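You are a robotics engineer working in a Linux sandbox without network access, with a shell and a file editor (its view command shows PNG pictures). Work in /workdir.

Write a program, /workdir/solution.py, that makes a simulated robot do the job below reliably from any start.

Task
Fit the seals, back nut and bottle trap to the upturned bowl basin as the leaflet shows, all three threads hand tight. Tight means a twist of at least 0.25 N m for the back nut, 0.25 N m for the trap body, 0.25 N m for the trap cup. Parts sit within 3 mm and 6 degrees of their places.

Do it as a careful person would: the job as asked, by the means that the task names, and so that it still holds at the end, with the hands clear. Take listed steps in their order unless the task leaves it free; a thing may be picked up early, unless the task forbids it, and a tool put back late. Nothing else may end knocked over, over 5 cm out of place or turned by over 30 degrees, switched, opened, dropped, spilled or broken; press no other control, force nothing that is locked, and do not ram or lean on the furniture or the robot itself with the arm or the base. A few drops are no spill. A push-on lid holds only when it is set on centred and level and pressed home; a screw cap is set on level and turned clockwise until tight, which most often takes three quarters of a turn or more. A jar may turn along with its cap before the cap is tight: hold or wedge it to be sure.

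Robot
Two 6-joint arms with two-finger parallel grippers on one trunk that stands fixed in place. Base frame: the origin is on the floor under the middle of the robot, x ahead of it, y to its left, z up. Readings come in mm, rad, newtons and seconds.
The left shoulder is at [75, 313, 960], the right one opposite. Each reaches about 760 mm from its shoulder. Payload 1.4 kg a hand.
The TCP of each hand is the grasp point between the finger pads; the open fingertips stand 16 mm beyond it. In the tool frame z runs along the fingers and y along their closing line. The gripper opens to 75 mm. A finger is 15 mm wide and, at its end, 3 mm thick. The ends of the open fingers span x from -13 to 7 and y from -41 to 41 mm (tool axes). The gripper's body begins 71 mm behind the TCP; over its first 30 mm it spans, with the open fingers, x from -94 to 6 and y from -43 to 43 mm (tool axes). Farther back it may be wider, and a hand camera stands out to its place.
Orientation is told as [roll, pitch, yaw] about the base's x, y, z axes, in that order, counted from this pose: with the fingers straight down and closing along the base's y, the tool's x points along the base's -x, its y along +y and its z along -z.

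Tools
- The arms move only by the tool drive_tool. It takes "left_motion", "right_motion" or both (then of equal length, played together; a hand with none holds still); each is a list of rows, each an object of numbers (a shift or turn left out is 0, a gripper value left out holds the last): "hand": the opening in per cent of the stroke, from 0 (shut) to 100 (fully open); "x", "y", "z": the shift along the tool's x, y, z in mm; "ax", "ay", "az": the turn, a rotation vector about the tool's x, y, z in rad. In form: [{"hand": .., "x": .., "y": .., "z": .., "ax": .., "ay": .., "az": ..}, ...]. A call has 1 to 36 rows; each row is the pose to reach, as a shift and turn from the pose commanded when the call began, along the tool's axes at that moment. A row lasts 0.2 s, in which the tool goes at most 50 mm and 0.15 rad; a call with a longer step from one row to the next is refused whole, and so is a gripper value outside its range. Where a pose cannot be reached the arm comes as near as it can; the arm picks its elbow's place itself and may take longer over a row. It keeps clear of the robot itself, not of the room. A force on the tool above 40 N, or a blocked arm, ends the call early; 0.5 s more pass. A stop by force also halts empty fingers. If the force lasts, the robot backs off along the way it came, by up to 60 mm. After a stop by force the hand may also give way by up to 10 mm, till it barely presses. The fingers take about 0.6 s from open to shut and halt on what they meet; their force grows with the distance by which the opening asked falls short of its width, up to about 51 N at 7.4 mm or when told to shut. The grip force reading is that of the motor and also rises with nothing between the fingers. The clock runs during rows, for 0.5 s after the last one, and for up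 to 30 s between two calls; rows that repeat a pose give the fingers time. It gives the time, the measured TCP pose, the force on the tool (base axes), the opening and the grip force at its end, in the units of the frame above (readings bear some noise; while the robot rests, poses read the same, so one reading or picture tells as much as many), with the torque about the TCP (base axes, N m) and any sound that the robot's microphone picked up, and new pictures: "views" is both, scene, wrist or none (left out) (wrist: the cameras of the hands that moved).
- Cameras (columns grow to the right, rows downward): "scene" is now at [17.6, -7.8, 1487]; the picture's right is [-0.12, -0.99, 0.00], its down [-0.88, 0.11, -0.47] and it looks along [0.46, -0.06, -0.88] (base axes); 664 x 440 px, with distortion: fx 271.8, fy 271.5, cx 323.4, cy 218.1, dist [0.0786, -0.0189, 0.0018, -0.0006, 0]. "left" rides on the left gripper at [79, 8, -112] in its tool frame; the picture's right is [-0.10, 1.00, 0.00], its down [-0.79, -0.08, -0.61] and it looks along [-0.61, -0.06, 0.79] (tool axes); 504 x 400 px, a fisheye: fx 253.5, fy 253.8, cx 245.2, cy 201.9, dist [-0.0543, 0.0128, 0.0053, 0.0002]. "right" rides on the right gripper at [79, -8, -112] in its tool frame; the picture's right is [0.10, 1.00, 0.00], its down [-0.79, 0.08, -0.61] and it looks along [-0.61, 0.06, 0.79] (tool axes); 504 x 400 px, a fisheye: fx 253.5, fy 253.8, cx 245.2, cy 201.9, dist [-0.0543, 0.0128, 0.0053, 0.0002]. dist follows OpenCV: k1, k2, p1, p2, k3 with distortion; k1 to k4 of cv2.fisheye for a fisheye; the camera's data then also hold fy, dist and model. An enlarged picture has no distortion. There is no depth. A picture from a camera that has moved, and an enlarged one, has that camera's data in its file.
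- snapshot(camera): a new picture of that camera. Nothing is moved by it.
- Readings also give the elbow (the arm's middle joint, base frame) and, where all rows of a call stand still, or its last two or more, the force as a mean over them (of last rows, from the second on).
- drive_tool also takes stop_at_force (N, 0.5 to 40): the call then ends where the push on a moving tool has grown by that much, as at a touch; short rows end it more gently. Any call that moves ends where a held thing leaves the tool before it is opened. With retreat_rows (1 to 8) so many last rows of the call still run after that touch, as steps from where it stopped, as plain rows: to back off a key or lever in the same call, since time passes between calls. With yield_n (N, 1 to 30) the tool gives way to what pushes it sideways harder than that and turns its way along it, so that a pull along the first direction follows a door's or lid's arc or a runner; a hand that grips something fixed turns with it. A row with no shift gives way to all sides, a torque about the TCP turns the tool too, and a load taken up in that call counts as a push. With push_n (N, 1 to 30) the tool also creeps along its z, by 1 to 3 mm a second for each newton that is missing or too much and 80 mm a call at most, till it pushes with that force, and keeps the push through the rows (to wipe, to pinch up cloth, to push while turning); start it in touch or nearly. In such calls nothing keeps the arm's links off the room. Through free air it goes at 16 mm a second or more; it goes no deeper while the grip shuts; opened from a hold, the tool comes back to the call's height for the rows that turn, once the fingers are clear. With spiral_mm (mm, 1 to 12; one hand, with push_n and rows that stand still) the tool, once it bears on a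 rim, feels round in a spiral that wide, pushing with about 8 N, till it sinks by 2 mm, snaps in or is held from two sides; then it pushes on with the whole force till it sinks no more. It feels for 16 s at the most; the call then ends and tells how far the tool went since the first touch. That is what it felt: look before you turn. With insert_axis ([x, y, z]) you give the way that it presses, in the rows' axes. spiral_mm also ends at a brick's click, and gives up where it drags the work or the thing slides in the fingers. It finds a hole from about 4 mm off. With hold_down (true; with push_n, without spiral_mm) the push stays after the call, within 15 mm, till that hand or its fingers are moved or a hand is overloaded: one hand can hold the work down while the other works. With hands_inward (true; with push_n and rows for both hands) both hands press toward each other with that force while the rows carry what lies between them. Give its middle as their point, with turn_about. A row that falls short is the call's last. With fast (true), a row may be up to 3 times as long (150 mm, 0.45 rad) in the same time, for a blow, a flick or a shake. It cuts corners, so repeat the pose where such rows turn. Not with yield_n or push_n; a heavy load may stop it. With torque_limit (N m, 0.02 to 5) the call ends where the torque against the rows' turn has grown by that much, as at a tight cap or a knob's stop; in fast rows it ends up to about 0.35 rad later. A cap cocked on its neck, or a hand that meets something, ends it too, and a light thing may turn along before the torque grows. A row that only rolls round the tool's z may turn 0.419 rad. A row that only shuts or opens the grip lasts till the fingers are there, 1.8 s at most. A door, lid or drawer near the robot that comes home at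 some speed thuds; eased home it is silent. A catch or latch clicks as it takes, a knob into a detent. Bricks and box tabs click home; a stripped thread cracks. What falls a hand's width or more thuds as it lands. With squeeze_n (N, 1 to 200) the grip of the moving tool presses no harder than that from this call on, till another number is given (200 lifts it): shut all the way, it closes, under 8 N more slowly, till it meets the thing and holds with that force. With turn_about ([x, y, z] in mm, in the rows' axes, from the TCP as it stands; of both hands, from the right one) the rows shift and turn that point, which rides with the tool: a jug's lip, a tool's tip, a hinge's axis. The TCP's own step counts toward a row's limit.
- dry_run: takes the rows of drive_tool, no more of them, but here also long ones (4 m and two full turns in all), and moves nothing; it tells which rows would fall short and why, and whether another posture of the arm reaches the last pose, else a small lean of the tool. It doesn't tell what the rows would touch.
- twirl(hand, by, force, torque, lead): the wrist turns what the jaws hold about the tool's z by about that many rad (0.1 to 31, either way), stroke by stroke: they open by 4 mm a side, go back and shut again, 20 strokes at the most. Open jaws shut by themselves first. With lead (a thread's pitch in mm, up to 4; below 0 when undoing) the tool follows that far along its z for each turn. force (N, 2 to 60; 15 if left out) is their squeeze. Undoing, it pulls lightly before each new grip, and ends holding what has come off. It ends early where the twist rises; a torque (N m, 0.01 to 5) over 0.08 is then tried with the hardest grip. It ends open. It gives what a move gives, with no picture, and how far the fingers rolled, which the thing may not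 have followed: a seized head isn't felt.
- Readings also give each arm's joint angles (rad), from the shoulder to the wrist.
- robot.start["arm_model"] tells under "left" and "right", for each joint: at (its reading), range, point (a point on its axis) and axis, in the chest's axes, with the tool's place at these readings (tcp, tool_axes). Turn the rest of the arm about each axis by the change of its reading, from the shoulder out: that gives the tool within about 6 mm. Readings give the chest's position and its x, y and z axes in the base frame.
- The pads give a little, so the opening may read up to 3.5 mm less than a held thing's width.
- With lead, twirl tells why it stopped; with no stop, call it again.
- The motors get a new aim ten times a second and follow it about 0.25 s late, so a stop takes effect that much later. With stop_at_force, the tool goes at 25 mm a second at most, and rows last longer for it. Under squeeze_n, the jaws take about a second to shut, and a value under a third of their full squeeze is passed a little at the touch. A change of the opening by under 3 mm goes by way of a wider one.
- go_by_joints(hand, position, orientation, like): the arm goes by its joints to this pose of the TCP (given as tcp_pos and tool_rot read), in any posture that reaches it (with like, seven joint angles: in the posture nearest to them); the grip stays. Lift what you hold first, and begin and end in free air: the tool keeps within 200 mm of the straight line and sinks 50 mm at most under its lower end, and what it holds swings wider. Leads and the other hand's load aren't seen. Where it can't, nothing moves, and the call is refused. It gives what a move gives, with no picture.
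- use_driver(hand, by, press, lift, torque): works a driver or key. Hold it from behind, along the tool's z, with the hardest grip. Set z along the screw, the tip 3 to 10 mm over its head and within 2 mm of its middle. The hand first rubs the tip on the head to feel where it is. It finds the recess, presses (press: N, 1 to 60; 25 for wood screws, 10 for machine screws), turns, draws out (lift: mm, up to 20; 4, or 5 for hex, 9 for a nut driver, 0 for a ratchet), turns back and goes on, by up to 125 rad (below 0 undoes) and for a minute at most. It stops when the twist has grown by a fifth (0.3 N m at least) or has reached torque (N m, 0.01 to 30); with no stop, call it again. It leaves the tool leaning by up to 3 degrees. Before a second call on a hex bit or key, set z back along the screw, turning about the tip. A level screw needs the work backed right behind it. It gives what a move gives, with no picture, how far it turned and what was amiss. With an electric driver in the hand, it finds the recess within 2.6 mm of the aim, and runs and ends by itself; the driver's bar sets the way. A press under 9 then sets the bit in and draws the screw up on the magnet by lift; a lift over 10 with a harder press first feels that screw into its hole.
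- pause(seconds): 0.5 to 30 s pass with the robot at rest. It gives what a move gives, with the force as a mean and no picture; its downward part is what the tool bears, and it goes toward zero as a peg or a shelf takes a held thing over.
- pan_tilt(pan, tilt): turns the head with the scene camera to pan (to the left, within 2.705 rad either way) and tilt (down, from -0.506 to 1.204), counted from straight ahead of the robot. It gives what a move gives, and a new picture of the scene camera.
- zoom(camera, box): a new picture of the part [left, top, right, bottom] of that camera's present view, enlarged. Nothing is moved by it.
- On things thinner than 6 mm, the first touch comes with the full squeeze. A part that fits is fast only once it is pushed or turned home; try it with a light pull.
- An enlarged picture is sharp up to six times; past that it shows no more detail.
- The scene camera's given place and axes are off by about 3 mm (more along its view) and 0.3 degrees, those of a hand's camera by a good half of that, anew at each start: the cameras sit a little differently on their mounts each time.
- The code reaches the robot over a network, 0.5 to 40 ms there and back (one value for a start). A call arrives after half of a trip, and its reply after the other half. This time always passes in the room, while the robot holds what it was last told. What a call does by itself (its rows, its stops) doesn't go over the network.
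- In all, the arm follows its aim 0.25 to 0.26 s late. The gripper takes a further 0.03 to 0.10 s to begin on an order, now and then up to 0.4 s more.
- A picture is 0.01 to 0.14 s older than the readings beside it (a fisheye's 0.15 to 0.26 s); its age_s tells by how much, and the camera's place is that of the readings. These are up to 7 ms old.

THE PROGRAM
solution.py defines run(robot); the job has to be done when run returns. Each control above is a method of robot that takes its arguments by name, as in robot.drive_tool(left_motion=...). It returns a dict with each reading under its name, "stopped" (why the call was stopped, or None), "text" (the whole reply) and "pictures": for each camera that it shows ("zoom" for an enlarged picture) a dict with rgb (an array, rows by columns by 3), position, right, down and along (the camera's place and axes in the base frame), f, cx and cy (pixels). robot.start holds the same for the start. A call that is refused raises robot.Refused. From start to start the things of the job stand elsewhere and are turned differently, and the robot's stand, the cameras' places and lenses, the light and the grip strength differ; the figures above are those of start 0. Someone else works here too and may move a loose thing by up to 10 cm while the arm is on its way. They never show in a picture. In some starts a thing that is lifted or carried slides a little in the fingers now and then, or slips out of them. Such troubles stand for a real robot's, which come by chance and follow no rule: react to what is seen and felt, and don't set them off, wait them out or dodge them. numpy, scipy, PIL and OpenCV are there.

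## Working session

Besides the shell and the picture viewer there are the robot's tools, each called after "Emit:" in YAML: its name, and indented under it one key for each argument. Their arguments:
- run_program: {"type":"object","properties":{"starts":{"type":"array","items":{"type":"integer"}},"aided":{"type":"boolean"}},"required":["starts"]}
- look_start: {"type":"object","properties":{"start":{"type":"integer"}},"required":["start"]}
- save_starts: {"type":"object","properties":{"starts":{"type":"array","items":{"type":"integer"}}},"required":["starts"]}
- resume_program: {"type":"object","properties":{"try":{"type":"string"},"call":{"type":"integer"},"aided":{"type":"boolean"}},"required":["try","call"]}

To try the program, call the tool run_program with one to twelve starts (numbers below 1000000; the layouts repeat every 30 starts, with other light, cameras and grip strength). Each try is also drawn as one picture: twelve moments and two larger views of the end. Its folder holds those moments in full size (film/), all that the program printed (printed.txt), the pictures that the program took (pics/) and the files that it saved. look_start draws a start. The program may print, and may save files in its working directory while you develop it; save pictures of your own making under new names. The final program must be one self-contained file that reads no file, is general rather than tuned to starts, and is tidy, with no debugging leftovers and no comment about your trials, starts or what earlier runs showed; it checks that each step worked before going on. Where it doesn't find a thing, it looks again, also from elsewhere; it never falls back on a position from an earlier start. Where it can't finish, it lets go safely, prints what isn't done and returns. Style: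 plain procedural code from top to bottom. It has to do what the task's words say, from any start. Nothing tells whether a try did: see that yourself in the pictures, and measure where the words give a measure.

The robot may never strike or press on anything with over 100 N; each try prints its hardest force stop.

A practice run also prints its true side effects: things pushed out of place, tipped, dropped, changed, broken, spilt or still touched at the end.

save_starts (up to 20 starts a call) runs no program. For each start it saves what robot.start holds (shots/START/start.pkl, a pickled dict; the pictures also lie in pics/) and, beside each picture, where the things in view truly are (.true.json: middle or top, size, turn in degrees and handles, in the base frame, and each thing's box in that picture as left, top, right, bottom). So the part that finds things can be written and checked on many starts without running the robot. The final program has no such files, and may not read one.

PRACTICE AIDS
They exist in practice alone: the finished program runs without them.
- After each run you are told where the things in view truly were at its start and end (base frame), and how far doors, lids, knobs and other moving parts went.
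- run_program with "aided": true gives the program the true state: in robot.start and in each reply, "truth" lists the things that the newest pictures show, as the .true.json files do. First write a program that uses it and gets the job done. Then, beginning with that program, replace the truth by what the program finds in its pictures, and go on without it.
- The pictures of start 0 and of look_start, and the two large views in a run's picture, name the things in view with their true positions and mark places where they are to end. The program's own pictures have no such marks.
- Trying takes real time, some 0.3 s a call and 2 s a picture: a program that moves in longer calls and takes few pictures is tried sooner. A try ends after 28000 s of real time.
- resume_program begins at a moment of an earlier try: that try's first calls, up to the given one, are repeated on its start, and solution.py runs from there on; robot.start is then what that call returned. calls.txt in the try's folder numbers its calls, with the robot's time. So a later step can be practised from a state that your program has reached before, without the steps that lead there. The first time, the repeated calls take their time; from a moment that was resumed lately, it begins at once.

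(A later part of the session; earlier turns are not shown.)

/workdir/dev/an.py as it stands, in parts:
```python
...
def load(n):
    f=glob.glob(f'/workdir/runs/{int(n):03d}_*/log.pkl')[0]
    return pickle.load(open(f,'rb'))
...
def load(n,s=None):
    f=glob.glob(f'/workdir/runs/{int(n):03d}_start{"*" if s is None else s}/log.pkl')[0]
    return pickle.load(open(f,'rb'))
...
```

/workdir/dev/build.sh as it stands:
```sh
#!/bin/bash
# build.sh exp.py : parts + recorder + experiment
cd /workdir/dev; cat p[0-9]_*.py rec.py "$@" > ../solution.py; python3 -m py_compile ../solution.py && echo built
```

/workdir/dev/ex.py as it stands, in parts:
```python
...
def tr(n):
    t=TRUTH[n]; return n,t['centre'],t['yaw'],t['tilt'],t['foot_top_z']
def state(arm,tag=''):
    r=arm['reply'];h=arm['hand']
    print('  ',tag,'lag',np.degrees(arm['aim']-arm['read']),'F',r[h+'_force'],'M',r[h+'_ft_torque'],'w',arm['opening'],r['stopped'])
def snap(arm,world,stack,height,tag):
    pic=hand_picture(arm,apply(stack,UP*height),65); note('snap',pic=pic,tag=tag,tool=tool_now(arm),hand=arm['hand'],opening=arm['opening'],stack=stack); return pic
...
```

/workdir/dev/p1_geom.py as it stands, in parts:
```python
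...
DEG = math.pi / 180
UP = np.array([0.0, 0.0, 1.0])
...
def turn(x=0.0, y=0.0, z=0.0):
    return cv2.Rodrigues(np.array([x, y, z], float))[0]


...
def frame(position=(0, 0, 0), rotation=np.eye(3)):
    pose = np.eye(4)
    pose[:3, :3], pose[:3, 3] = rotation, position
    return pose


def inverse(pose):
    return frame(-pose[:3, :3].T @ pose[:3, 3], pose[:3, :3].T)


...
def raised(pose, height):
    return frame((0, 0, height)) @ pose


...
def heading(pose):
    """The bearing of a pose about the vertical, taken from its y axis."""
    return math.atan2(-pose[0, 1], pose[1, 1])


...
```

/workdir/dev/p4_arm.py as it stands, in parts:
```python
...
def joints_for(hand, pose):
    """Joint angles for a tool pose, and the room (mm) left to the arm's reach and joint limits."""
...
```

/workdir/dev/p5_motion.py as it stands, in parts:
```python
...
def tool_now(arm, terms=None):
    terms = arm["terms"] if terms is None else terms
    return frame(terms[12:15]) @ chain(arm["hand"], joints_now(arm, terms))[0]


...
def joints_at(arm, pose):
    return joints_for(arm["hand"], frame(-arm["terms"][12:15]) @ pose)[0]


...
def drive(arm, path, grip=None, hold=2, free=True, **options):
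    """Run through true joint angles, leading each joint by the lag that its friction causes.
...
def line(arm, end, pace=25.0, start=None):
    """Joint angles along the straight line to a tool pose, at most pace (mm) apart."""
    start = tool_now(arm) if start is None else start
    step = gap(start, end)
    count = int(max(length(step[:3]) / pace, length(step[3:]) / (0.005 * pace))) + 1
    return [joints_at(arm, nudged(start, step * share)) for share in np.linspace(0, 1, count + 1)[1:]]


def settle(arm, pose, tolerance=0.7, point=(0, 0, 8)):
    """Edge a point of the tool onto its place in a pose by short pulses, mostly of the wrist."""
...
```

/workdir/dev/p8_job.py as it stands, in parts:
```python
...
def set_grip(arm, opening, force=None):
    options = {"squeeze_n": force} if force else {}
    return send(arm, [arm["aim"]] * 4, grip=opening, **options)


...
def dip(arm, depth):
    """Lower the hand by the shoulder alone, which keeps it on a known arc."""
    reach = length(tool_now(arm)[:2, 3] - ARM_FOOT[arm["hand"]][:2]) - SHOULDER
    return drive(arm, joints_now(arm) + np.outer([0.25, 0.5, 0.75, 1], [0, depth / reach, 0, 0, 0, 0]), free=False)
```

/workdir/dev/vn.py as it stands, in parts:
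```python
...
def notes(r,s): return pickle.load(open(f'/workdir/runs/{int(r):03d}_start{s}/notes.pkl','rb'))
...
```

```bash
cd /workdir; cat dev/p8_job.py dev/rec.py dev/ex.py dev/e3.py dev/vn.py dev/an.py dev/lib.py
```

```text
# ---------------------------------------------------------------- handling

def travel(arm, world, goal, held=None, without=()):
    """Go to a tool pose: straight up, across by the joints at the lowest clear height, straight down."""
    start, cylinders = tool_now(arm), posts(world, without)
    balls = hand_balls(arm["hand"], arm["opening"])
    balls[:, 3] += 1
    if held is not None:
        balls = np.vstack([balls, np.r_[apply(held, UP * 20), 36]])
    routes = []
    for height in min(start[2, 3], goal[2, 3]) + np.arange(0, 300, 20):
        first, last = (raised(pose, max(0.0, height - pose[2, 3])) for pose in (start, goal))
        ends = joints_at(arm, first), joints_at(arm, last)
        across = np.linspace(*ends, int(max(abs(ends[1] - ends[0]) / [0.07, 0.07, 0.09, 0.12, 0.12, 0.12])) + 2)
        room = min(clearance(world, arm["hand"], joints, balls, cylinders) for joints in across)
        routes.append((room, line(arm, first, 20) + [ends[0]] + list(across) + [ends[1]] + line(arm, goal, 15, last)))
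        if room > 25:
            break
    return drive(arm, max(routes, key=lambda route: route[0])[1])


def park(arm, world):
    travel(arm, world, tool_for(*PARKED[arm["hand"]], 0.0))


def fingers(arm):
    return [({"tint": "plain", "opening": arm["opening"]}, tool_now(arm))]


def set_grip(arm, opening, force=None):
    options = {"squeeze_n": force} if force else {}
    return send(arm, [arm["aim"]] * 4, grip=opening, **options)


def stack_group(world):
    return BASIN + [(SHAPES[name], pose) for name, pose in world["fitted"].items()]


def see_stack(arm, world, picture, stack, spread, blockers=()):
    """The basin's pose as this arm sees it, or None."""
    seen, quality, firmness = locate(picture, stack_group(world), stack, spread, spread * 0.25 * DEG,
                                     fingers(arm) + list(blockers))
    note('stack',pic=picture,seen=seen,guess=stack,q=quality,F=firmness,tool=tool_now(arm),hand=arm['hand'],opening=arm['opening'],fitted=dict(world['fitted']),blockers=[b[1] for b in blockers])
    print('  stack',gap(stack,seen)[:3],np.degrees(gap(stack,seen)[3:5]),round(quality,2))
    return (seen, firmness) if quality > 0.4 else None


def calibrate(arm, world):
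    """Learn how an arm's readings err, from views of the basin."""
    top = world["basin"][:3, 3] + UP * stack_top(world)
    balls, cylinders = hand_balls(arm["hand"], 75), posts(world)
    views = [(bearing, tilt) for bearing in np.arange(-90, 91, 10) * DEG for tilt in np.arange(15, 60, 10) * DEG
             if ease(world, arm["hand"], [top + UP * 60], bearing, tilt, balls, cylinders) > 0.1]
    for index, spread in ((len(views) // 2, 24), (len(views) // 6, 12), (-1 - len(views) // 6, 10)) if views else ():
        travel(arm, world, tool_for(top + UP * 60, *views[index]))
        if spread == 24:
            tool = tool_now(arm)
            seen, quality, _ = locate(hand_picture(arm, apply(tool, (0, 0, -3)), 56),
                                      [(finger_pair(arm["opening"]), frame())], tool, 7, 0.1 * DEG)
            print('  fingers',(inverse(tool) @ seen)[:3, 3],quality)
            if quality > 0.7:
                arm["mount"] = frame(-(inverse(tool) @ seen)[:3, 3]) @ arm["mount"]
        sight = see_stack(arm, world, hand_picture(arm, top - UP * 25, 65 + spread), world["basin"], spread)
        if sight:
            learn(arm, *sight, world["basin"][:3, 3], 1.0)


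def pick(arm, world, name, bearing, tilt):
    """Take a loose part; gives its pose in the tool's axes, or None."""
    shape, (width, hold) = SHAPES[name], GRIPS[name]
    group, place = [(shape, frame())], world["loose"][name]
    set_grip(arm, 75)
    travel(arm, world, tool_for(place[:3, 3] + UP * (shape["height"] + 30), bearing, tilt))
    for spread, rise in ((14, 12), (5, None)):
        picture = hand_picture(arm, apply(place, UP * shape["height"] / 2), shape["radius"] + shape["height"] / 3 + spread + 8)
        seen, quality, firmness = locate(picture, group, place, spread, 1.5 * DEG, fingers(arm), 8 * DEG if shape["flats"] else 0)
        note('part',name=name,pic=picture,seen=seen,guess=place,q=quality,F=firmness,tool=tool_now(arm),hand=arm['hand'],opening=arm['opening'])
        print('  part',name,gap(place,seen)[:3],np.degrees(gap(place,seen)[3:]),round(quality,2))
        if quality < 0.4:
            return None
        place = learn(arm, seen, firmness, world["loose"][name][:3, 3], 2.5)
        if shape["flats"]:
            bearing += wrapped(heading(place) + 30 * DEG - bearing, 60 * DEG)
        if rise:
            drive(arm, line(arm, tool_for(place[:3, 3] + UP * (max(hold, shape["height"] - 10) + rise), bearing, tilt), 8))
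    goal = tool_for(place[:3, 3] + UP * hold, bearing, tilt)
    drive(arm, line(arm, goal, 5))
    settle(arm, goal, 1.0)
    set_grip(arm, 0, 35)
    held = inverse(tool_now(arm)) @ place
    held[1, 3] = 0
    print('  grip',arm['opening'],arm['reply'][arm['hand']+'_finger_force'],gap(tool_now(arm),goal)[:3])
    if abs(arm["opening"] - width) > 5:
        return None
    del world["loose"][name]
    drive(arm, line(arm, raised(tool_now(arm), 30), 8))
    return see_held(arm, name, held, hand_picture(arm, apply(tool_now(arm) @ held, UP * shape["height"] / 2), 48), 5, 8 * DEG)


def see_held(arm, name, held, picture, spread, slant, blockers=()):
    tool = tool_now(arm)
    seen, quality, firmness = locate(picture, [(SHAPES[name], frame())], tool @ held, spread, slant, fingers(arm) + list(blockers))
    note('held',name=name,pic=picture,seen=seen,guess=tool@held,q=quality,F=firmness,tool=tool,hand=arm['hand'],opening=arm['opening'])
    print('  held',gap(held,inverse(tool)@seen)[:3],np.degrees(gap(held,inverse(tool)@seen)[3:]),round(quality,2),arm['opening'])
    return inverse(tool) @ seen if quality > 0.35 else None


def carrying_pose(held, stack, height, bearing, tilt):
    """The tool pose that puts a held part on the stack's axis with its underside at a height."""
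    rotation = tool_for(np.zeros(3), bearing, tilt)[:3, :3]
    rotation = turn(*np.cross(rotation @ held[:3, 2], stack[:3, 2])) @ rotation
    return frame(apply(stack, UP * height) - rotation @ held[:3, 3], rotation)


def line_up(arm, world, name, held, bearing, tilt, mouth):
    """Bring a held part by sight just over the mouth of the stack; gives its hold and the stack's pose."""
    stack, shape = world["basin"], SHAPES[name]
    travel(arm, world, carrying_pose(held, stack, mouth + 20, bearing, tilt), held)
    for attempt in range(6):
        part = tool_now(arm) @ held
        picture = hand_picture(arm, apply(stack, UP * (mouth - 10 + shape["height"] / 3)), 58 + shape["height"] / 3)
        sight = see_stack(arm, world, picture, stack, 4 if attempt else 8, [(shape, part)])
        held = see_held(arm, name, held, picture, 3, 3 * DEG, [(s, sight[0] @ p) for s, p in stack_group(world)])
        stack = sight[0] if attempt else learn(arm, *sight, world["basin"][:3, 3], 1.2)
        joints = joints_at(arm, carrying_pose(held, stack, mouth, bearing, tilt))
        goal = frame(arm["terms"][12:15]) @ chain(arm["hand"], joints - [0, 0.42 * DEG, 0, 0, 0, 0])[0]
        miss = gap(tool_now(arm) @ held, goal @ held)
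        print('  miss',miss[:3],np.degrees(miss[3:]),len(LOG))
        if length(miss[:3] * [1, 1, 0.35]) < 0.6 and length(miss[3:5]) < 1.5 * DEG:
            break
        if not attempt:
            drive(arm, line(arm, raised(goal, 1), 5))
        settle(arm, goal, 0.4, held[:3, 3])
    return held, stack


def dip(arm, depth):
    """Lower the hand by the shoulder alone, which keeps it on a known arc."""
    reach = length(tool_now(arm)[:2, 3] - ARM_FOOT[arm["hand"]][:2]) - SHOULDER
    return drive(arm, joints_now(arm) + np.outer([0.25, 0.5, 0.75, 1], [0, depth / reach, 0, 0, 0, 0]), free=False)


import pickle, time
np.set_printoptions(precision=2,suppress=True,linewidth=200)
LOG=[]; TRUTH={}; NOTES=[]
class Rec:
    def __init__(s,robot):
        s.r=robot; s.start=robot.start; s.Refused=robot.Refused; LOG.append(('start',{},robot.start,None)); s.see(robot.start)
    def see(s,r):
        for t in r.get('truth',[]): TRUTH[t['name']]=t
    def __getattr__(s,n):
        f=getattr(s.r,n)
        def g(**k):
            r=f(**k); s.see(r); LOG.append((n,k,r,dict(tag=TAG[0]))); return r
        return g
TAG=[None]
def note(kind,**k): NOTES.append(dict(k,kind=kind,call=len(LOG)-1))
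def dump():
    pickle.dump(LOG,open('log.pkl','wb')); pickle.dump(NOTES,open('notes.pkl','wb'))
def run(robot):
    robot=Rec(robot)
    try: main(robot)
    finally: dump()
def truth_world(robot):
    T=TRUTH
    world={'basin':frame([*T['bowl basin']['centre'][:2],725]),'fitted':{},'loose':{},'fixtures':np.zeros((0,4))}
    for n in ORDER: world['loose'][n]=frame([*T[n]['centre'][:2],T[n]['foot_top_z'][0]],turn(z=T[n]['yaw']*DEG))
    world['ribs']=T['washer board']['yaw']*DEG
    return world
def start_up(robot):
    arms={h:new_arm(robot,h) for h in ('left','right')}
    for h,a in arms.items():
        anchor_aim(a)
        p,b=PARKED[h]; drive(a,line(a,tool_for(p,b,0),45))
    r=robot.pan_tilt(pan=-0.1,tilt=1.0)
    return arms,truth_world(robot)
def tr(n):
    t=TRUTH[n]; return n,t['centre'],t['yaw'],t['tilt'],t['foot_top_z']
def state(arm,tag=''):
    r=arm['reply'];h=arm['hand']
    print('  ',tag,'lag',np.degrees(arm['aim']-arm['read']),'F',r[h+'_force'],'M',r[h+'_ft_torque'],'w',arm['opening'],r['stopped'])
def snap(arm,world,stack,height,tag):
    pic=hand_picture(arm,apply(stack,UP*height),65); note('snap',pic=pic,tag=tag,tool=tool_now(arm),hand=arm['hand'],opening=arm['opening'],stack=stack); return pic
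def save_state(**k): note('state',data=pickle.dumps({n:({h:{kk:vv for kk,vv in a.items() if kk not in('robot',)} for h,a in v.items()} if n=='arms' else v) for n,v in k.items()}))
def main(robot):
    arms,world=start_up(robot)
    used=set(); last=None
    for name in ORDER[:3]:
        plan=plan_move(world,name); print(name,plan[:2],np.degrees(plan[2:]))
        _,hand,tilt,bearing,onto=plan; arm=arms[hand]
        if last not in (None,hand): park(arms[last],world)
        last=hand
        if hand not in used: calibrate(arm,world); used.add(hand)
        held=pick(arm,world,name,bearing,tilt)
        if held is None: return
        mouth,seat=mouth_and_seat(world,name)
        held,stack=line_up(arm,world,name,held,onto,tilt,mouth)
        print('  truth',tr(name))
        if name=='back nut':
            save_state(arms=arms,world=world,held=held,stack=stack,plan=plan); print('CALL',len(LOG)-1); return
        def where(): return (inverse(stack)@tool_now(arm)@held)[:3,3]-UP*mouth
        dip(arm,9); print('  dip',where()); snap(arm,world,stack,mouth,name); print('  truth',tr(name))
        if where()[2]>-1.5:
            dip(arm,6); print('  dip',where()); snap(arm,world,stack,mouth,name); print('  truth',tr(name))
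            if where()[2]>-1.5: return
        for h in (mouth-12,seat+max(1,2-GRIPS[name][1])):
            goal=raised(tool_now(arm),h-mouth-where()[2]); drive(arm,line(arm,goal,3),free=False)
            print('  down',h-mouth,where())
        snap(arm,world,stack,h,name); print('  truth',tr(name))
        set_grip(arm,75); drive(arm,line(arm,raised(tool_now(arm),55),10)); snap(arm,world,stack,seat+10,name); print('  truth',tr(name))
        world['fitted'][name]=frame(UP*seat)
# vn.py run start out idx... : show notes (with overlay)
from lib import *
def notes(r,s): return pickle.load(open(f'/workdir/runs/{int(r):03d}_start{s}/notes.pkl','rb'))
def render(n,over=True):
    pic=n['pic']; im=pic['rgb'].copy()
    if over and 'seen' in n:
        B=[({'tint':'plain','opening':n['opening']},n['tool'])] if 'tool' in n else []
        G=stack_group({'fitted':n['fitted']}) if n['kind']=='stack' else [(SHAPES[n['name']],frame())]
        im=draw(pic,G,n['seen'],B)
    cv2.putText(im,f"{n.get('i')} {n['kind']} {n.get('name',n.get('tag',''))} {n.get('q',0):.2f}",(4,16),0,.55,(255,255,0),2)
    return im
if __name__=='__main__':
    N=notes(sys.argv[1],sys.argv[2])
    for i,n in enumerate(N): n['i']=i
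    if len(sys.argv)==3: print([(i,n['kind'],n.get('name',n.get('tag',''))[:6]) for i,n in enumerate(N)]); sys.exit()
    ids=sys.argv[3:]
    ims=[render(N[int(a.rstrip('r'))],not a.endswith('r')) for a in ids]
    sheet(ims,'a.png',3 if len(ims)<=9 else 4,1 if len(ims)<=6 else .8 if len(ims)<=9 else .7)
import pickle, numpy as np, sys, glob, cv2
from PIL import Image
from kin import *
from scipy.spatial.transform import Rotation as Rot
np.set_printoptions(precision=2,suppress=True,linewidth=200)
def load(n):
    f=glob.glob(f'/workdir/runs/{int(n):03d}_*/log.pkl')[0]
    return pickle.load(open(f,'rb'))
def sheet(ims,out,c=3,scale=1):
    w=max(i.shape[1] for i in ims);h=max(i.shape[0] for i in ims)
    S=np.zeros((h*((len(ims)+c-1)//c),w*c,3),np.uint8)
    for k,i in enumerate(ims): S[h*(k//c):h*(k//c)+i.shape[0],w*(k%c):w*(k%c)+i.shape[1]]=i
    if scale!=1: S=cv2.resize(S,None,fx=scale,fy=scale,interpolation=cv2.INTER_AREA)
    Image.fromarray(S).save('/workdir/pics/'+out)
def jq(r,h):
    q=np.delete(np.array(r[h+'_joint angles']),2)
    if h=='left': q=q*[-1,1,1,1,-1,-1]+[0,0,0,0,np.pi,0]
    return q
def load(n,s=None):
    f=glob.glob(f'/workdir/runs/{int(n):03d}_start{"*" if s is None else s}/log.pkl')[0]
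    return pickle.load(open(f,'rb'))
def zooms(L,tag=None): return [r['pictures']['zoom'] for n,k,r,x in L if n=='zoom' and (tag is None or x['tag']==tag)]
import os,sys,time,pickle,glob
for f in sorted(glob.glob('/workdir/dev/p[0-9]_*.py')): exec(compile(open(f).read(),f,'exec'))
from an import load,zooms,sheet,jq
np.set_printoptions(suppress=True,linewidth=200,formatter={"float":lambda v:"%5.2f"%v})
def draw(pic,group,pose,blockers=(),im=None,s=1,col=None):
    e=contour(pic,group,pose,blockers); u,n=edge_pixels(pic,e,pose)
    if im is None: im=cv2.resize(pic['rgb'],None,fx=s,fy=s,interpolation=cv2.INTER_CUBIC)
    for p,t in zip(u,e[:,10]): cv2.circle(im,tuple(int(round(v)) for v in (p+.5)*s-.5),1,col or ((255,0,255) if t else (0,255,255)),-1)
    return im
```

```bash
cd /workdir; ls start0 start0/pics runs shots | head -120; cat shots/0/pics/000_scene.true.json 2>/dev/null | head -c 5000
```

```text
runs:
003_start1
004_start1
005_start1
006_start1
006_start31
006_start61
007_start0
007_start17
007_start18
007_start20
007_start23
007_start29
007_start3
007_start7
008_start3
008_start7
009_start0
009_start3
009_start7
010_start3
010_start7
011_start7
012_start3
012_start7
013_start3
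013_start7

shots:
0
1
10
11
12
13
14
15
16
17
18
19
2
20
21
22
23
24
25
26
27
28
29
3
4
5
6
7
8
9

start0:
pics

start0/pics:
000_left.json
000_left.png
000_right.json
000_right.png
000_scene.json
000_scene.png
{"time_s": 0.0, "things": [{"name": "thick seal", "centre": [587.0, 323.0, 729.0], "size": [57.0, 57.0, 9.0], "yaw": 126.0, "tilt": 0, "foot_top_z": [725.0, 734.0], "box": [195, 177, 214, 193]}, {"name": "slip washer", "centre": [470.0, 298.0, 742.0], "size": [57.0, 57.0, 4.0], "yaw": -93.0, "tilt": 0, "foot_top_z": [740.0, 744.0], "box": [198, 205, 218, 221]}, {"name": "stepped washer", "centre": [465.0, 223.0, 745.0], "size": [41.0, 41.0, 11.0], "yaw": -93.0, "tilt": 0, "foot_top_z": [740.0, 751.0], "box": [225, 205, 239, 217]}, {"name": "dip tube", "centre": [515.0, -248.0, 756.0], "size": [29.0, 29.0, 62.0], "yaw": 88.0, "tilt": 0, "foot_top_z": [725.0, 787.0], "box": [372, 172, 384, 190]}, {"name": "cup seal", "centre": [461.0, 148.0, 742.0], "size": [55.0, 55.0, 4.0], "yaw": -93.0, "tilt": 0, "foot_top_z": [740.0, 744.0], "box": [248, 203, 267, 218]}, {"name": "back nut", "centre": [639.0, 197.0, 731.0], "size": [51.0, 59.0, 12.0], "yaw": 86.0, "tilt": 0, "foot_top_z": [725.0, 737.0], "box": [235, 162, 252, 177]}, {"name": "trap body", "centre": [376.0, -239.0, 758.0], "size": [55.0, 68.0, 66.0], "yaw": -27.0, "tilt": 0, "foot_top_z": [725.0, 791.0], "box": [372, 208, 398, 232]}, {"name": "trap cup", "centre": [466.0, -437.0, 751.0], "size": [57.0, 57.0, 53.0], "yaw": 5.0, "tilt": 0, "foot_top_z": [725.0, 778.0], "box": [427, 184, 449, 201]}, {"name": "bowl basin", "centre": [535.0, -50.0, 782.0], "size": [236.0, 236.0, 114.0], "yaw": -90.0, "tilt": 0, "foot_top_z": [725.0, 839.0], "box": [283, 157, 341, 219]}, {"name": "washer board", "centre": [465.0, 223.0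, 732.0], "size": [234.0, 80.0, 15.0], "yaw": -93.0, "tilt": 0, "foot_top_z": [725.0, 740.0], "box": [194, 201, 272, 228]}]}
```

View /workdir/start0/pics/000_scene.png

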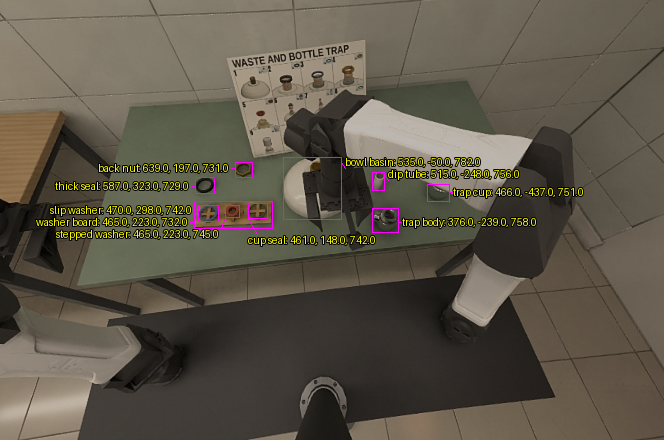

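```bash
cd /workdir; ls pics; ls runs/013_start7 runs/013_start7/film; tail -30 runs/013_start7/printed.txt; tail -8 runs/013_start7/calls.txt; ls runs/003_start1/pics | head -50
```

```text
a.png
b.png
leaf.png
parts.png
sheet0.png
sheet1.png
sheet2.png
sheet3.png
sheet4.png
runs/013_start7:
calls.txt
film
film.png
log.pkl
notes.pkl
pics
printed.txt
solution.py

runs/013_start7/film:
00_0s.png
01_11s.png
02_32s.png
03_45s.png
04_63s.png
05_81s.png
06_98s.png
07_122s.png
08_137s.png
09_153s.png
10_187s.png
11_207s.png
  miss [1.83 0.56 2.53] [-0.33 -0.63  0.09] 75
  stack [-0.99 -0.1  -1.8 ] [0.02 0.08] 0.53
  held [-0.07  0.02  0.1 ] [-0.03 -0.07  0.02] 0.87 56.0
  miss [-1.11  0.04 -2.54] [-0.38  0.11 -0.19] 81
  stack [-0.05 -0.21  0.18] [0.01 0.02] 0.52
  held [ 0.08 -0.03 -0.11] [ 0.03  0.04 -0.02] 0.87 56.0
  miss [ 0.27 -0.32  0.13] [-0.33 -0.17 -0.07] 89
  truth ('slip washer', [536.0, -51.0, 844.0], -86.0, 0, [842.0, 846.0])
  dip [-0.68  0.64 -3.74]
  truth ('slip washer', [535.0, -50.0, 836.0], -86.0, 1, [834.0, 839.0])
  down -12.0 [-0.37  0.46 -9.97]
  down -26.75 [  0.     0.28 -24.59]
  truth ('slip washer', [536.0, -51.0, 816.0], -86.0, 1, [813.0, 818.0])
  truth ('slip washer', [536.0, -50.0, 810.0], -86.0, 0, [808.0, 812.0])
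back nut (np.float64(0.518904464997021), 'left') [ 35. 341. -40.]
  part back nut [1.66 1.22 0.07] [ 0.17 -0.1  -0.42] 0.95
  part back nut [ 1.1  -0.04  0.94] [ 0.17 -0.18  0.2 ] 0.93
  grip 50.0 34.2 [-0.09  0.97 -0.71]
  held [-0.08  0.29 -0.28] [0.02 0.21 0.01] 0.85 50.0
  stack [-0.57 -2.07  0.43] [-0.09  0.23] 0.49
  held [-0.04 -0.09  0.21] [ 0.04 -0.15  0.07] 0.89 50.0
  miss [  3.66  -2.96 -15.19] [-0.85 -0.59 -0.09] 110
  stack [-0.15  0.57 -0.4 ] [0.27 0.48] 0.49
  held [-0.   -0.   -0.04] [ 0.02  0.04 -0.01] 0.88 50.0
  miss [1.16 0.03 0.41] [-0.05  0.31 -0.16] 116
  stack [-0.52  0.06  0.27] [-0.01  0.09] 0.48
  held [-0.02  0.02  0.02] [ 0.01 -0.06  0.05] 0.87 50.0
  miss [-0.26  0.22  0.77] [-0.01  0.73 -0.25] 125
  truth ('back nut', [537.0, -52.0, 848.0], -10.0, 0, [841.0, 854.0])
CALL 124
117 199.0 s drive_tool
118 200.3 s drive_tool
119 201.7 s drive_tool
120 203.0 s drive_tool
121 204.4 s drive_tool
122 205.9 s drive_tool
123 207.1 s drive_tool
124 207.1 s zoom
000_left.json
000_left.png
000_right.json
000_right.png
000_scene.json
000_scene.png
001_zoom.json
001_zoom.png
002_zoom.json
002_zoom.png
003_zoom.json
003_zoom.png
004_zoom.json
004_zoom.png
005_zoom.json
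005_zoom.png
006_zoom.json
006_zoom.png
007_zoom.json
007_zoom.png
008_zoom.json
008_zoom.png
009_zoom.json
009_zoom.png
010_zoom.json
010_zoom.png
```

View /workdir/pics/leaf.png

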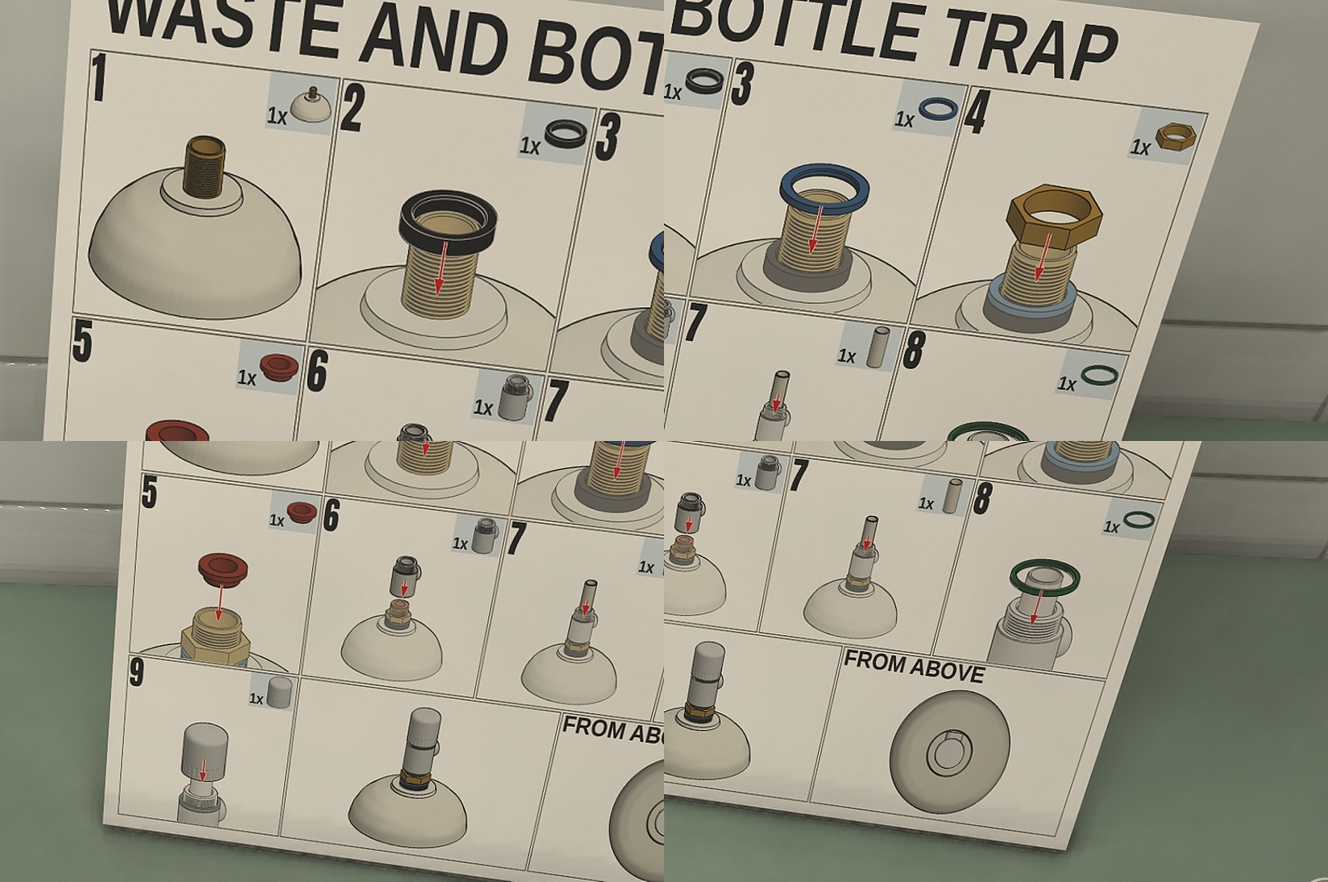

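View /workdir/runs/013_start7/film.png

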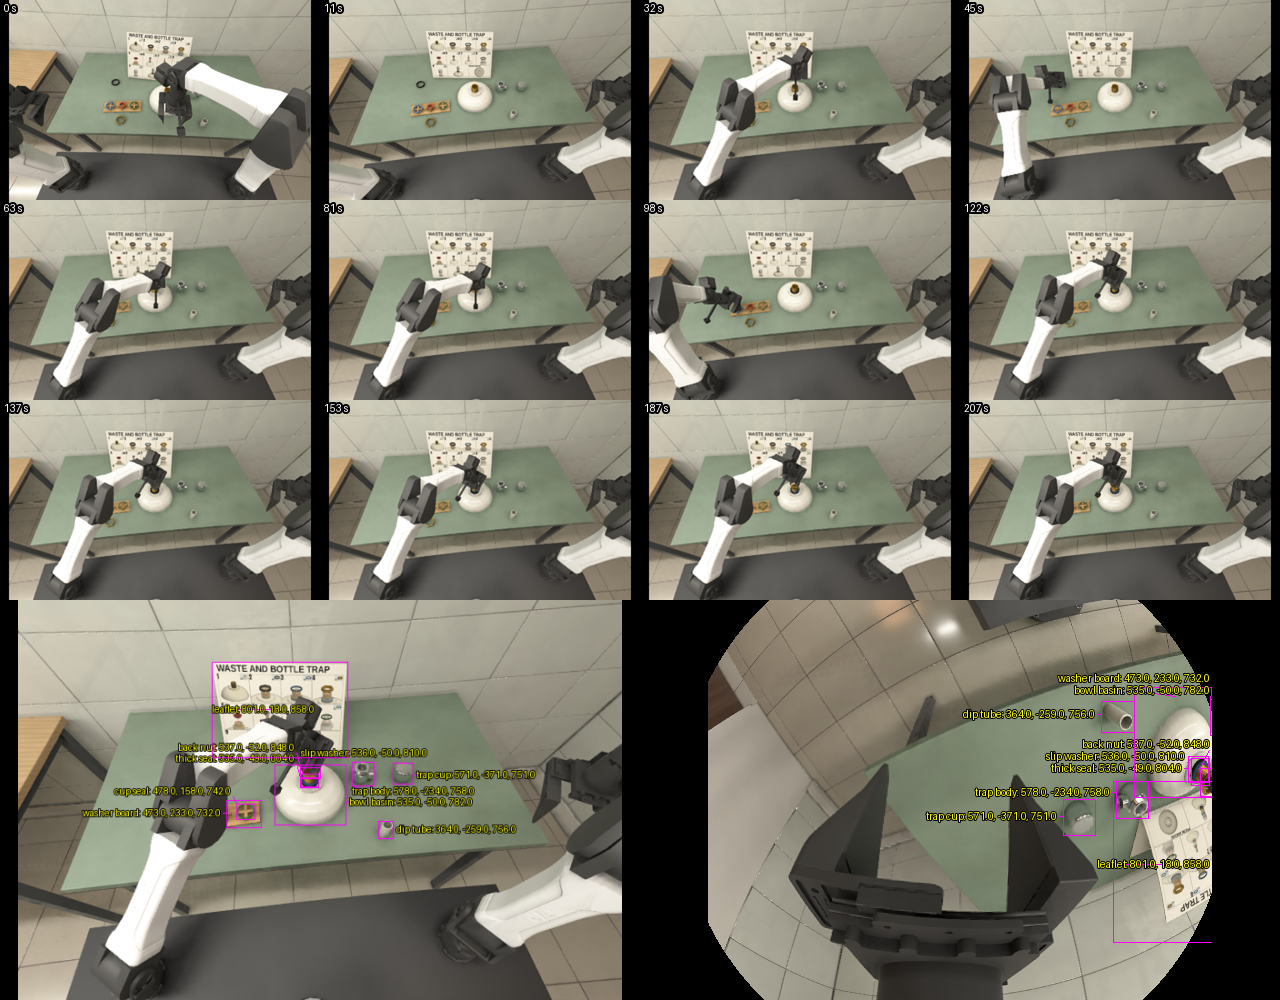

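```bash
cd /workdir/dev; cat > mkstate.py <<'E'
# mkstate.py run start [index] -> st.py holding the saved state
import sys,pickle,base64,zlib,numpy as np
N=[n for n in pickle.load(open(f'/workdir/runs/{int(sys.argv[1]):03d}_start{sys.argv[2]}/notes.pkl','rb')) if n['kind']=='state']
n=N[int(sys.argv[3]) if len(sys.argv)>3 else -1]
S=pickle.loads(n['data'])
for a in S['arms'].values():
    a['reply']={k:v for k,v in a['reply'].items() if k not in('pictures','text','truth')}
    a['lens']=dict(a['lens'],rgb=np.zeros(a['lens']['rgb'].shape,np.uint8))
open('st.py','w').write(f'''STATE={base64.b64encode(zlib.compress(pickle.dumps(S)))!r}
def restore(robot):
    import base64,zlib
    S=pickle.loads(zlib.decompress(base64.b64decode(STATE)))
    for a in S['arms'].values(): a['robot']=robot
    return S
''')
print('call',n['call'],list(S))
E
python3 mkstate.py 13 7
cat > e5.py <<'E'
def spun(pose,axis,angle):
    return frame(axis)@frame((0,0,0),turn(z=angle))@frame(-axis)@pose
def main(robot):
    S=restore(robot); arms,world,held,stack=S['arms'],S['world'],S['held'],S['stack']; arm=arms[S['plan'][1]]
    name='back nut'; mouth=114
    def where(): return (inverse(stack)@tool_now(arm)@held)[:3,3]-UP*mouth
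    def rep(tag):
        snap(arm,world,stack,mouth,tag); print(tag,where(),round(np.degrees(heading(tool_now(arm))),1),tr(name)[1:],TRUTH['bowl basin']['yaw']); state(arm)
    rep('start')
    axis=stack[:3,3]
    goal=spun(raised(tool_now(arm),1),axis,60*DEG); goal[:3,3]+=[-1.5,1.5,0]
    print([round(joints_for(arm['hand'],spun(tool_now(arm),axis,a*DEG))[1]) for a in range(-120,121,20)])
    t0=tool_now(arm)
    drive(arm,[joints_at(arm,raised(spun(t0,axis,a*DEG),6)) for a in range(0,41,5)])
    goal=spun(t0,axis,40*DEG); settle(arm,goal,0.4,held[:3,3]); rep('turned')
    dip(arm,9); rep('dip')
    t0=raised(tool_now(arm),-4)
    for a in range(0,100,20):
        drive(arm,[joints_at(arm,spun(t0,axis,-b*DEG)) for b in range(a,a+21,5)],free=False); rep(f'turn{a+20}')
    set_grip(arm,75); rep('open')
    drive(arm,line(arm,raised(tool_now(arm),30),10)); rep('up')
E
./build.sh ex.py st.py e5.py
```

```text
call 124 ['arms', 'world', 'held', 'stack', 'plan']
built
```

Emit:
resume_program:
  try: "013_start7"
  call: 124
  aided: true

```text
start 7: the program ran to its end; ended at 240 s after 29 calls; force stops 0; side effects: none; picture: runs/014_start7/film.png
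truly, at the start (base frame, mm): thick seal middle [674.0, 319.0, 729.0], turned 10.0 degrees; slip washer middle [469.0, 308.0, 742.0], turned -86.0 degrees; stepped washer middle [473.0, 233.0, 745.0], turned -86.0 degrees; dip tube middle [364.0, -259.0, 756.0], turned 67.0 degrees; cup seal middle [478.0, 158.0, 742.0], turned -86.0 degrees; back nut middle [376.0, 229.0, 731.0], turned 11.0 degrees; trap body middle [578.0, -234.0, 758.0], turned 170.0 degrees; trap cup middle [571.0, -371.0, 751.0], turned -106.0 degrees; bowl basin middle [535.0, -50.0, 782.0], turned -90.0 degrees; washer board middle [473.0, 233.0, 732.0], turned -86.0 degrees
truly, at the end (base frame, mm): thick seal middle [535.0, -49.0, 804.0], turned 16.0 degrees; slip washer middle [560.0, -163.0, 750.0], turned -55.0 degrees; dip tube middle [364.0, -259.0, 756.0], turned 67.0 degrees; cup seal middle [478.0, 158.0, 742.0], turned -86.0 degrees; back nut middle [499.0, -40.0, 825.0], turned -105.0 degrees; trap body middle [578.0, -234.0, 758.0], turned 170.0 degrees; trap cup middle [571.0, -371.0, 751.0], turned -106.0 degrees; bowl basin middle [535.0, -50.0, 782.0], turned -90.0 degrees; leaflet middle [801.0, 18.0, 858.0], turned -96.0 degrees; washer board middle [473.0, 233.0, 732.0], turned -86.0 degrees
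start [ 0.91 -0.72  3.39] -39.7 ([537.0, -52.0, 850.0], -10.0, 1, [843.0, 856.0]) -90.0
    lag [-0.02 -0.01 -0.31 -0.53 -0.61 -0.06] F [2.1, -0.7, -0.8] M [0.0, 0.07, -0.02] w 50.0 None
[-133, -103, -66, -28, 4, 25, 34, 30, 13, -15, -52, -90, -123]
turned [3.84 0.27 5.76] 0.4 ([537.0, -53.0, 849.0], 30.0, 1, [842.0, 855.0]) -90.0
    lag [-0.05  0.46 -0.09  0.27 -0.02 -0.22] F [1.1, -0.6, 3.4] M [-0.01, 0.14, -0.06] w 50.4 None
dip [ 4.26 -0.08  5.46] 0.4 ([538.0, -53.0, 849.0], 30.0, 1, [842.0, 855.0]) -90.0
    lag [-0.05  1.99 -0.21  0.5  -0.02 -0.22] F [-4.4, 4.0, 3.0] M [-0.04, 0.1, -0.05] w 50.4 None
turn20 [ 8.54 -4.01  6.92] -19.4 ([542.0, -56.0, 849.0], 10.0, 2, [841.0, 856.0]) -90.0
    lag [ 0.18 -1.17  0.68 -0.15  0.92  0.79] F [8.1, -7.0, 1.0] M [0.02, 0.05, 0.07] w 50.4 None
turn40 [ 5.77 -6.71  5.67] -39.3 ([541.0, -57.0, 849.0], -10.0, 2, [841.0, 856.0]) -90.0
    lag [ 0.42 -1.17  0.46 -0.07  1.15  1.08] F [7.1, -6.4, 0.7] M [0.0, 0.05, 0.09] w 50.4 None
turn60 [ 2.3  -6.72  2.58] -59.6 ([538.0, -57.0, 847.0], -30.0, 2, [840.0, 853.0]) -90.0
    lag [ 0.42  1.52 -1.85  2.02  0.99  0.78] F [-9.2, 4.2, -1.0] M [-0.04, -0.1, 0.09] w 50.4 None
turn80 [-0.01 -7.18  2.99] -79.6 ([535.0, -57.0, 847.0], -50.0, 1, [841.0, 854.0]) -90.0
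    lag [ 0.45  1.31 -1.19  1.28  1.05  0.8 ] F [-11.7, 5.9, -2.0] M [0.02, -0.12, 0.09] w 50.4 None
turn100 [-12.42  -0.48   4.78] -99.7 ([521.0, -48.0, 848.0], -70.0, 4, [840.0, 856.0]) -90.0
    lag [ 0.17  5.52 -8.64  7.17  0.26  0.67] F [-1.7, 0.7, 2.0] M [-0.04, -0.08, 0.09] w 50.4 None
open [-23.24   5.55  -2.31] -99.9 ([499.0, -40.0, 825.0], -105.0, 90, [786.0, 863.0]) -90.0
    lag [ 0.17  5.12 -8.87  4.65  0.14  0.55] F [-6.4, 4.2, 0.4] M [-0.01, -0.03, 0.08] w 75.1 None
up [-29.19  10.04  24.68] -99.9 ([499.0, -40.0, 825.0], -105.0, 90, [786.0, 863.0]) -90.0
    lag [ 0.12  2.74 -7.78  3.94  0.14  0.24] F [1.2, -0.8, -1.1] M [0.01, 0.04, 0.01] w 75.1 None
```

```bash
cd /workdir/dev; rm -f ../pics/a.png; python3 vn.py 14 7; python3 vn.py 14 7 0 1 2 3 5 7
```

```text
[(0, 'snap', 'start'), (1, 'snap', 'turned'), (2, 'snap', 'dip'), (3, 'snap', 'turn20'), (4, 'snap', 'turn40'), (5, 'snap', 'turn60'), (6, 'snap', 'turn80'), (7, 'snap', 'turn10'), (8, 'snap', 'open'), (9, 'snap', 'up')]
```

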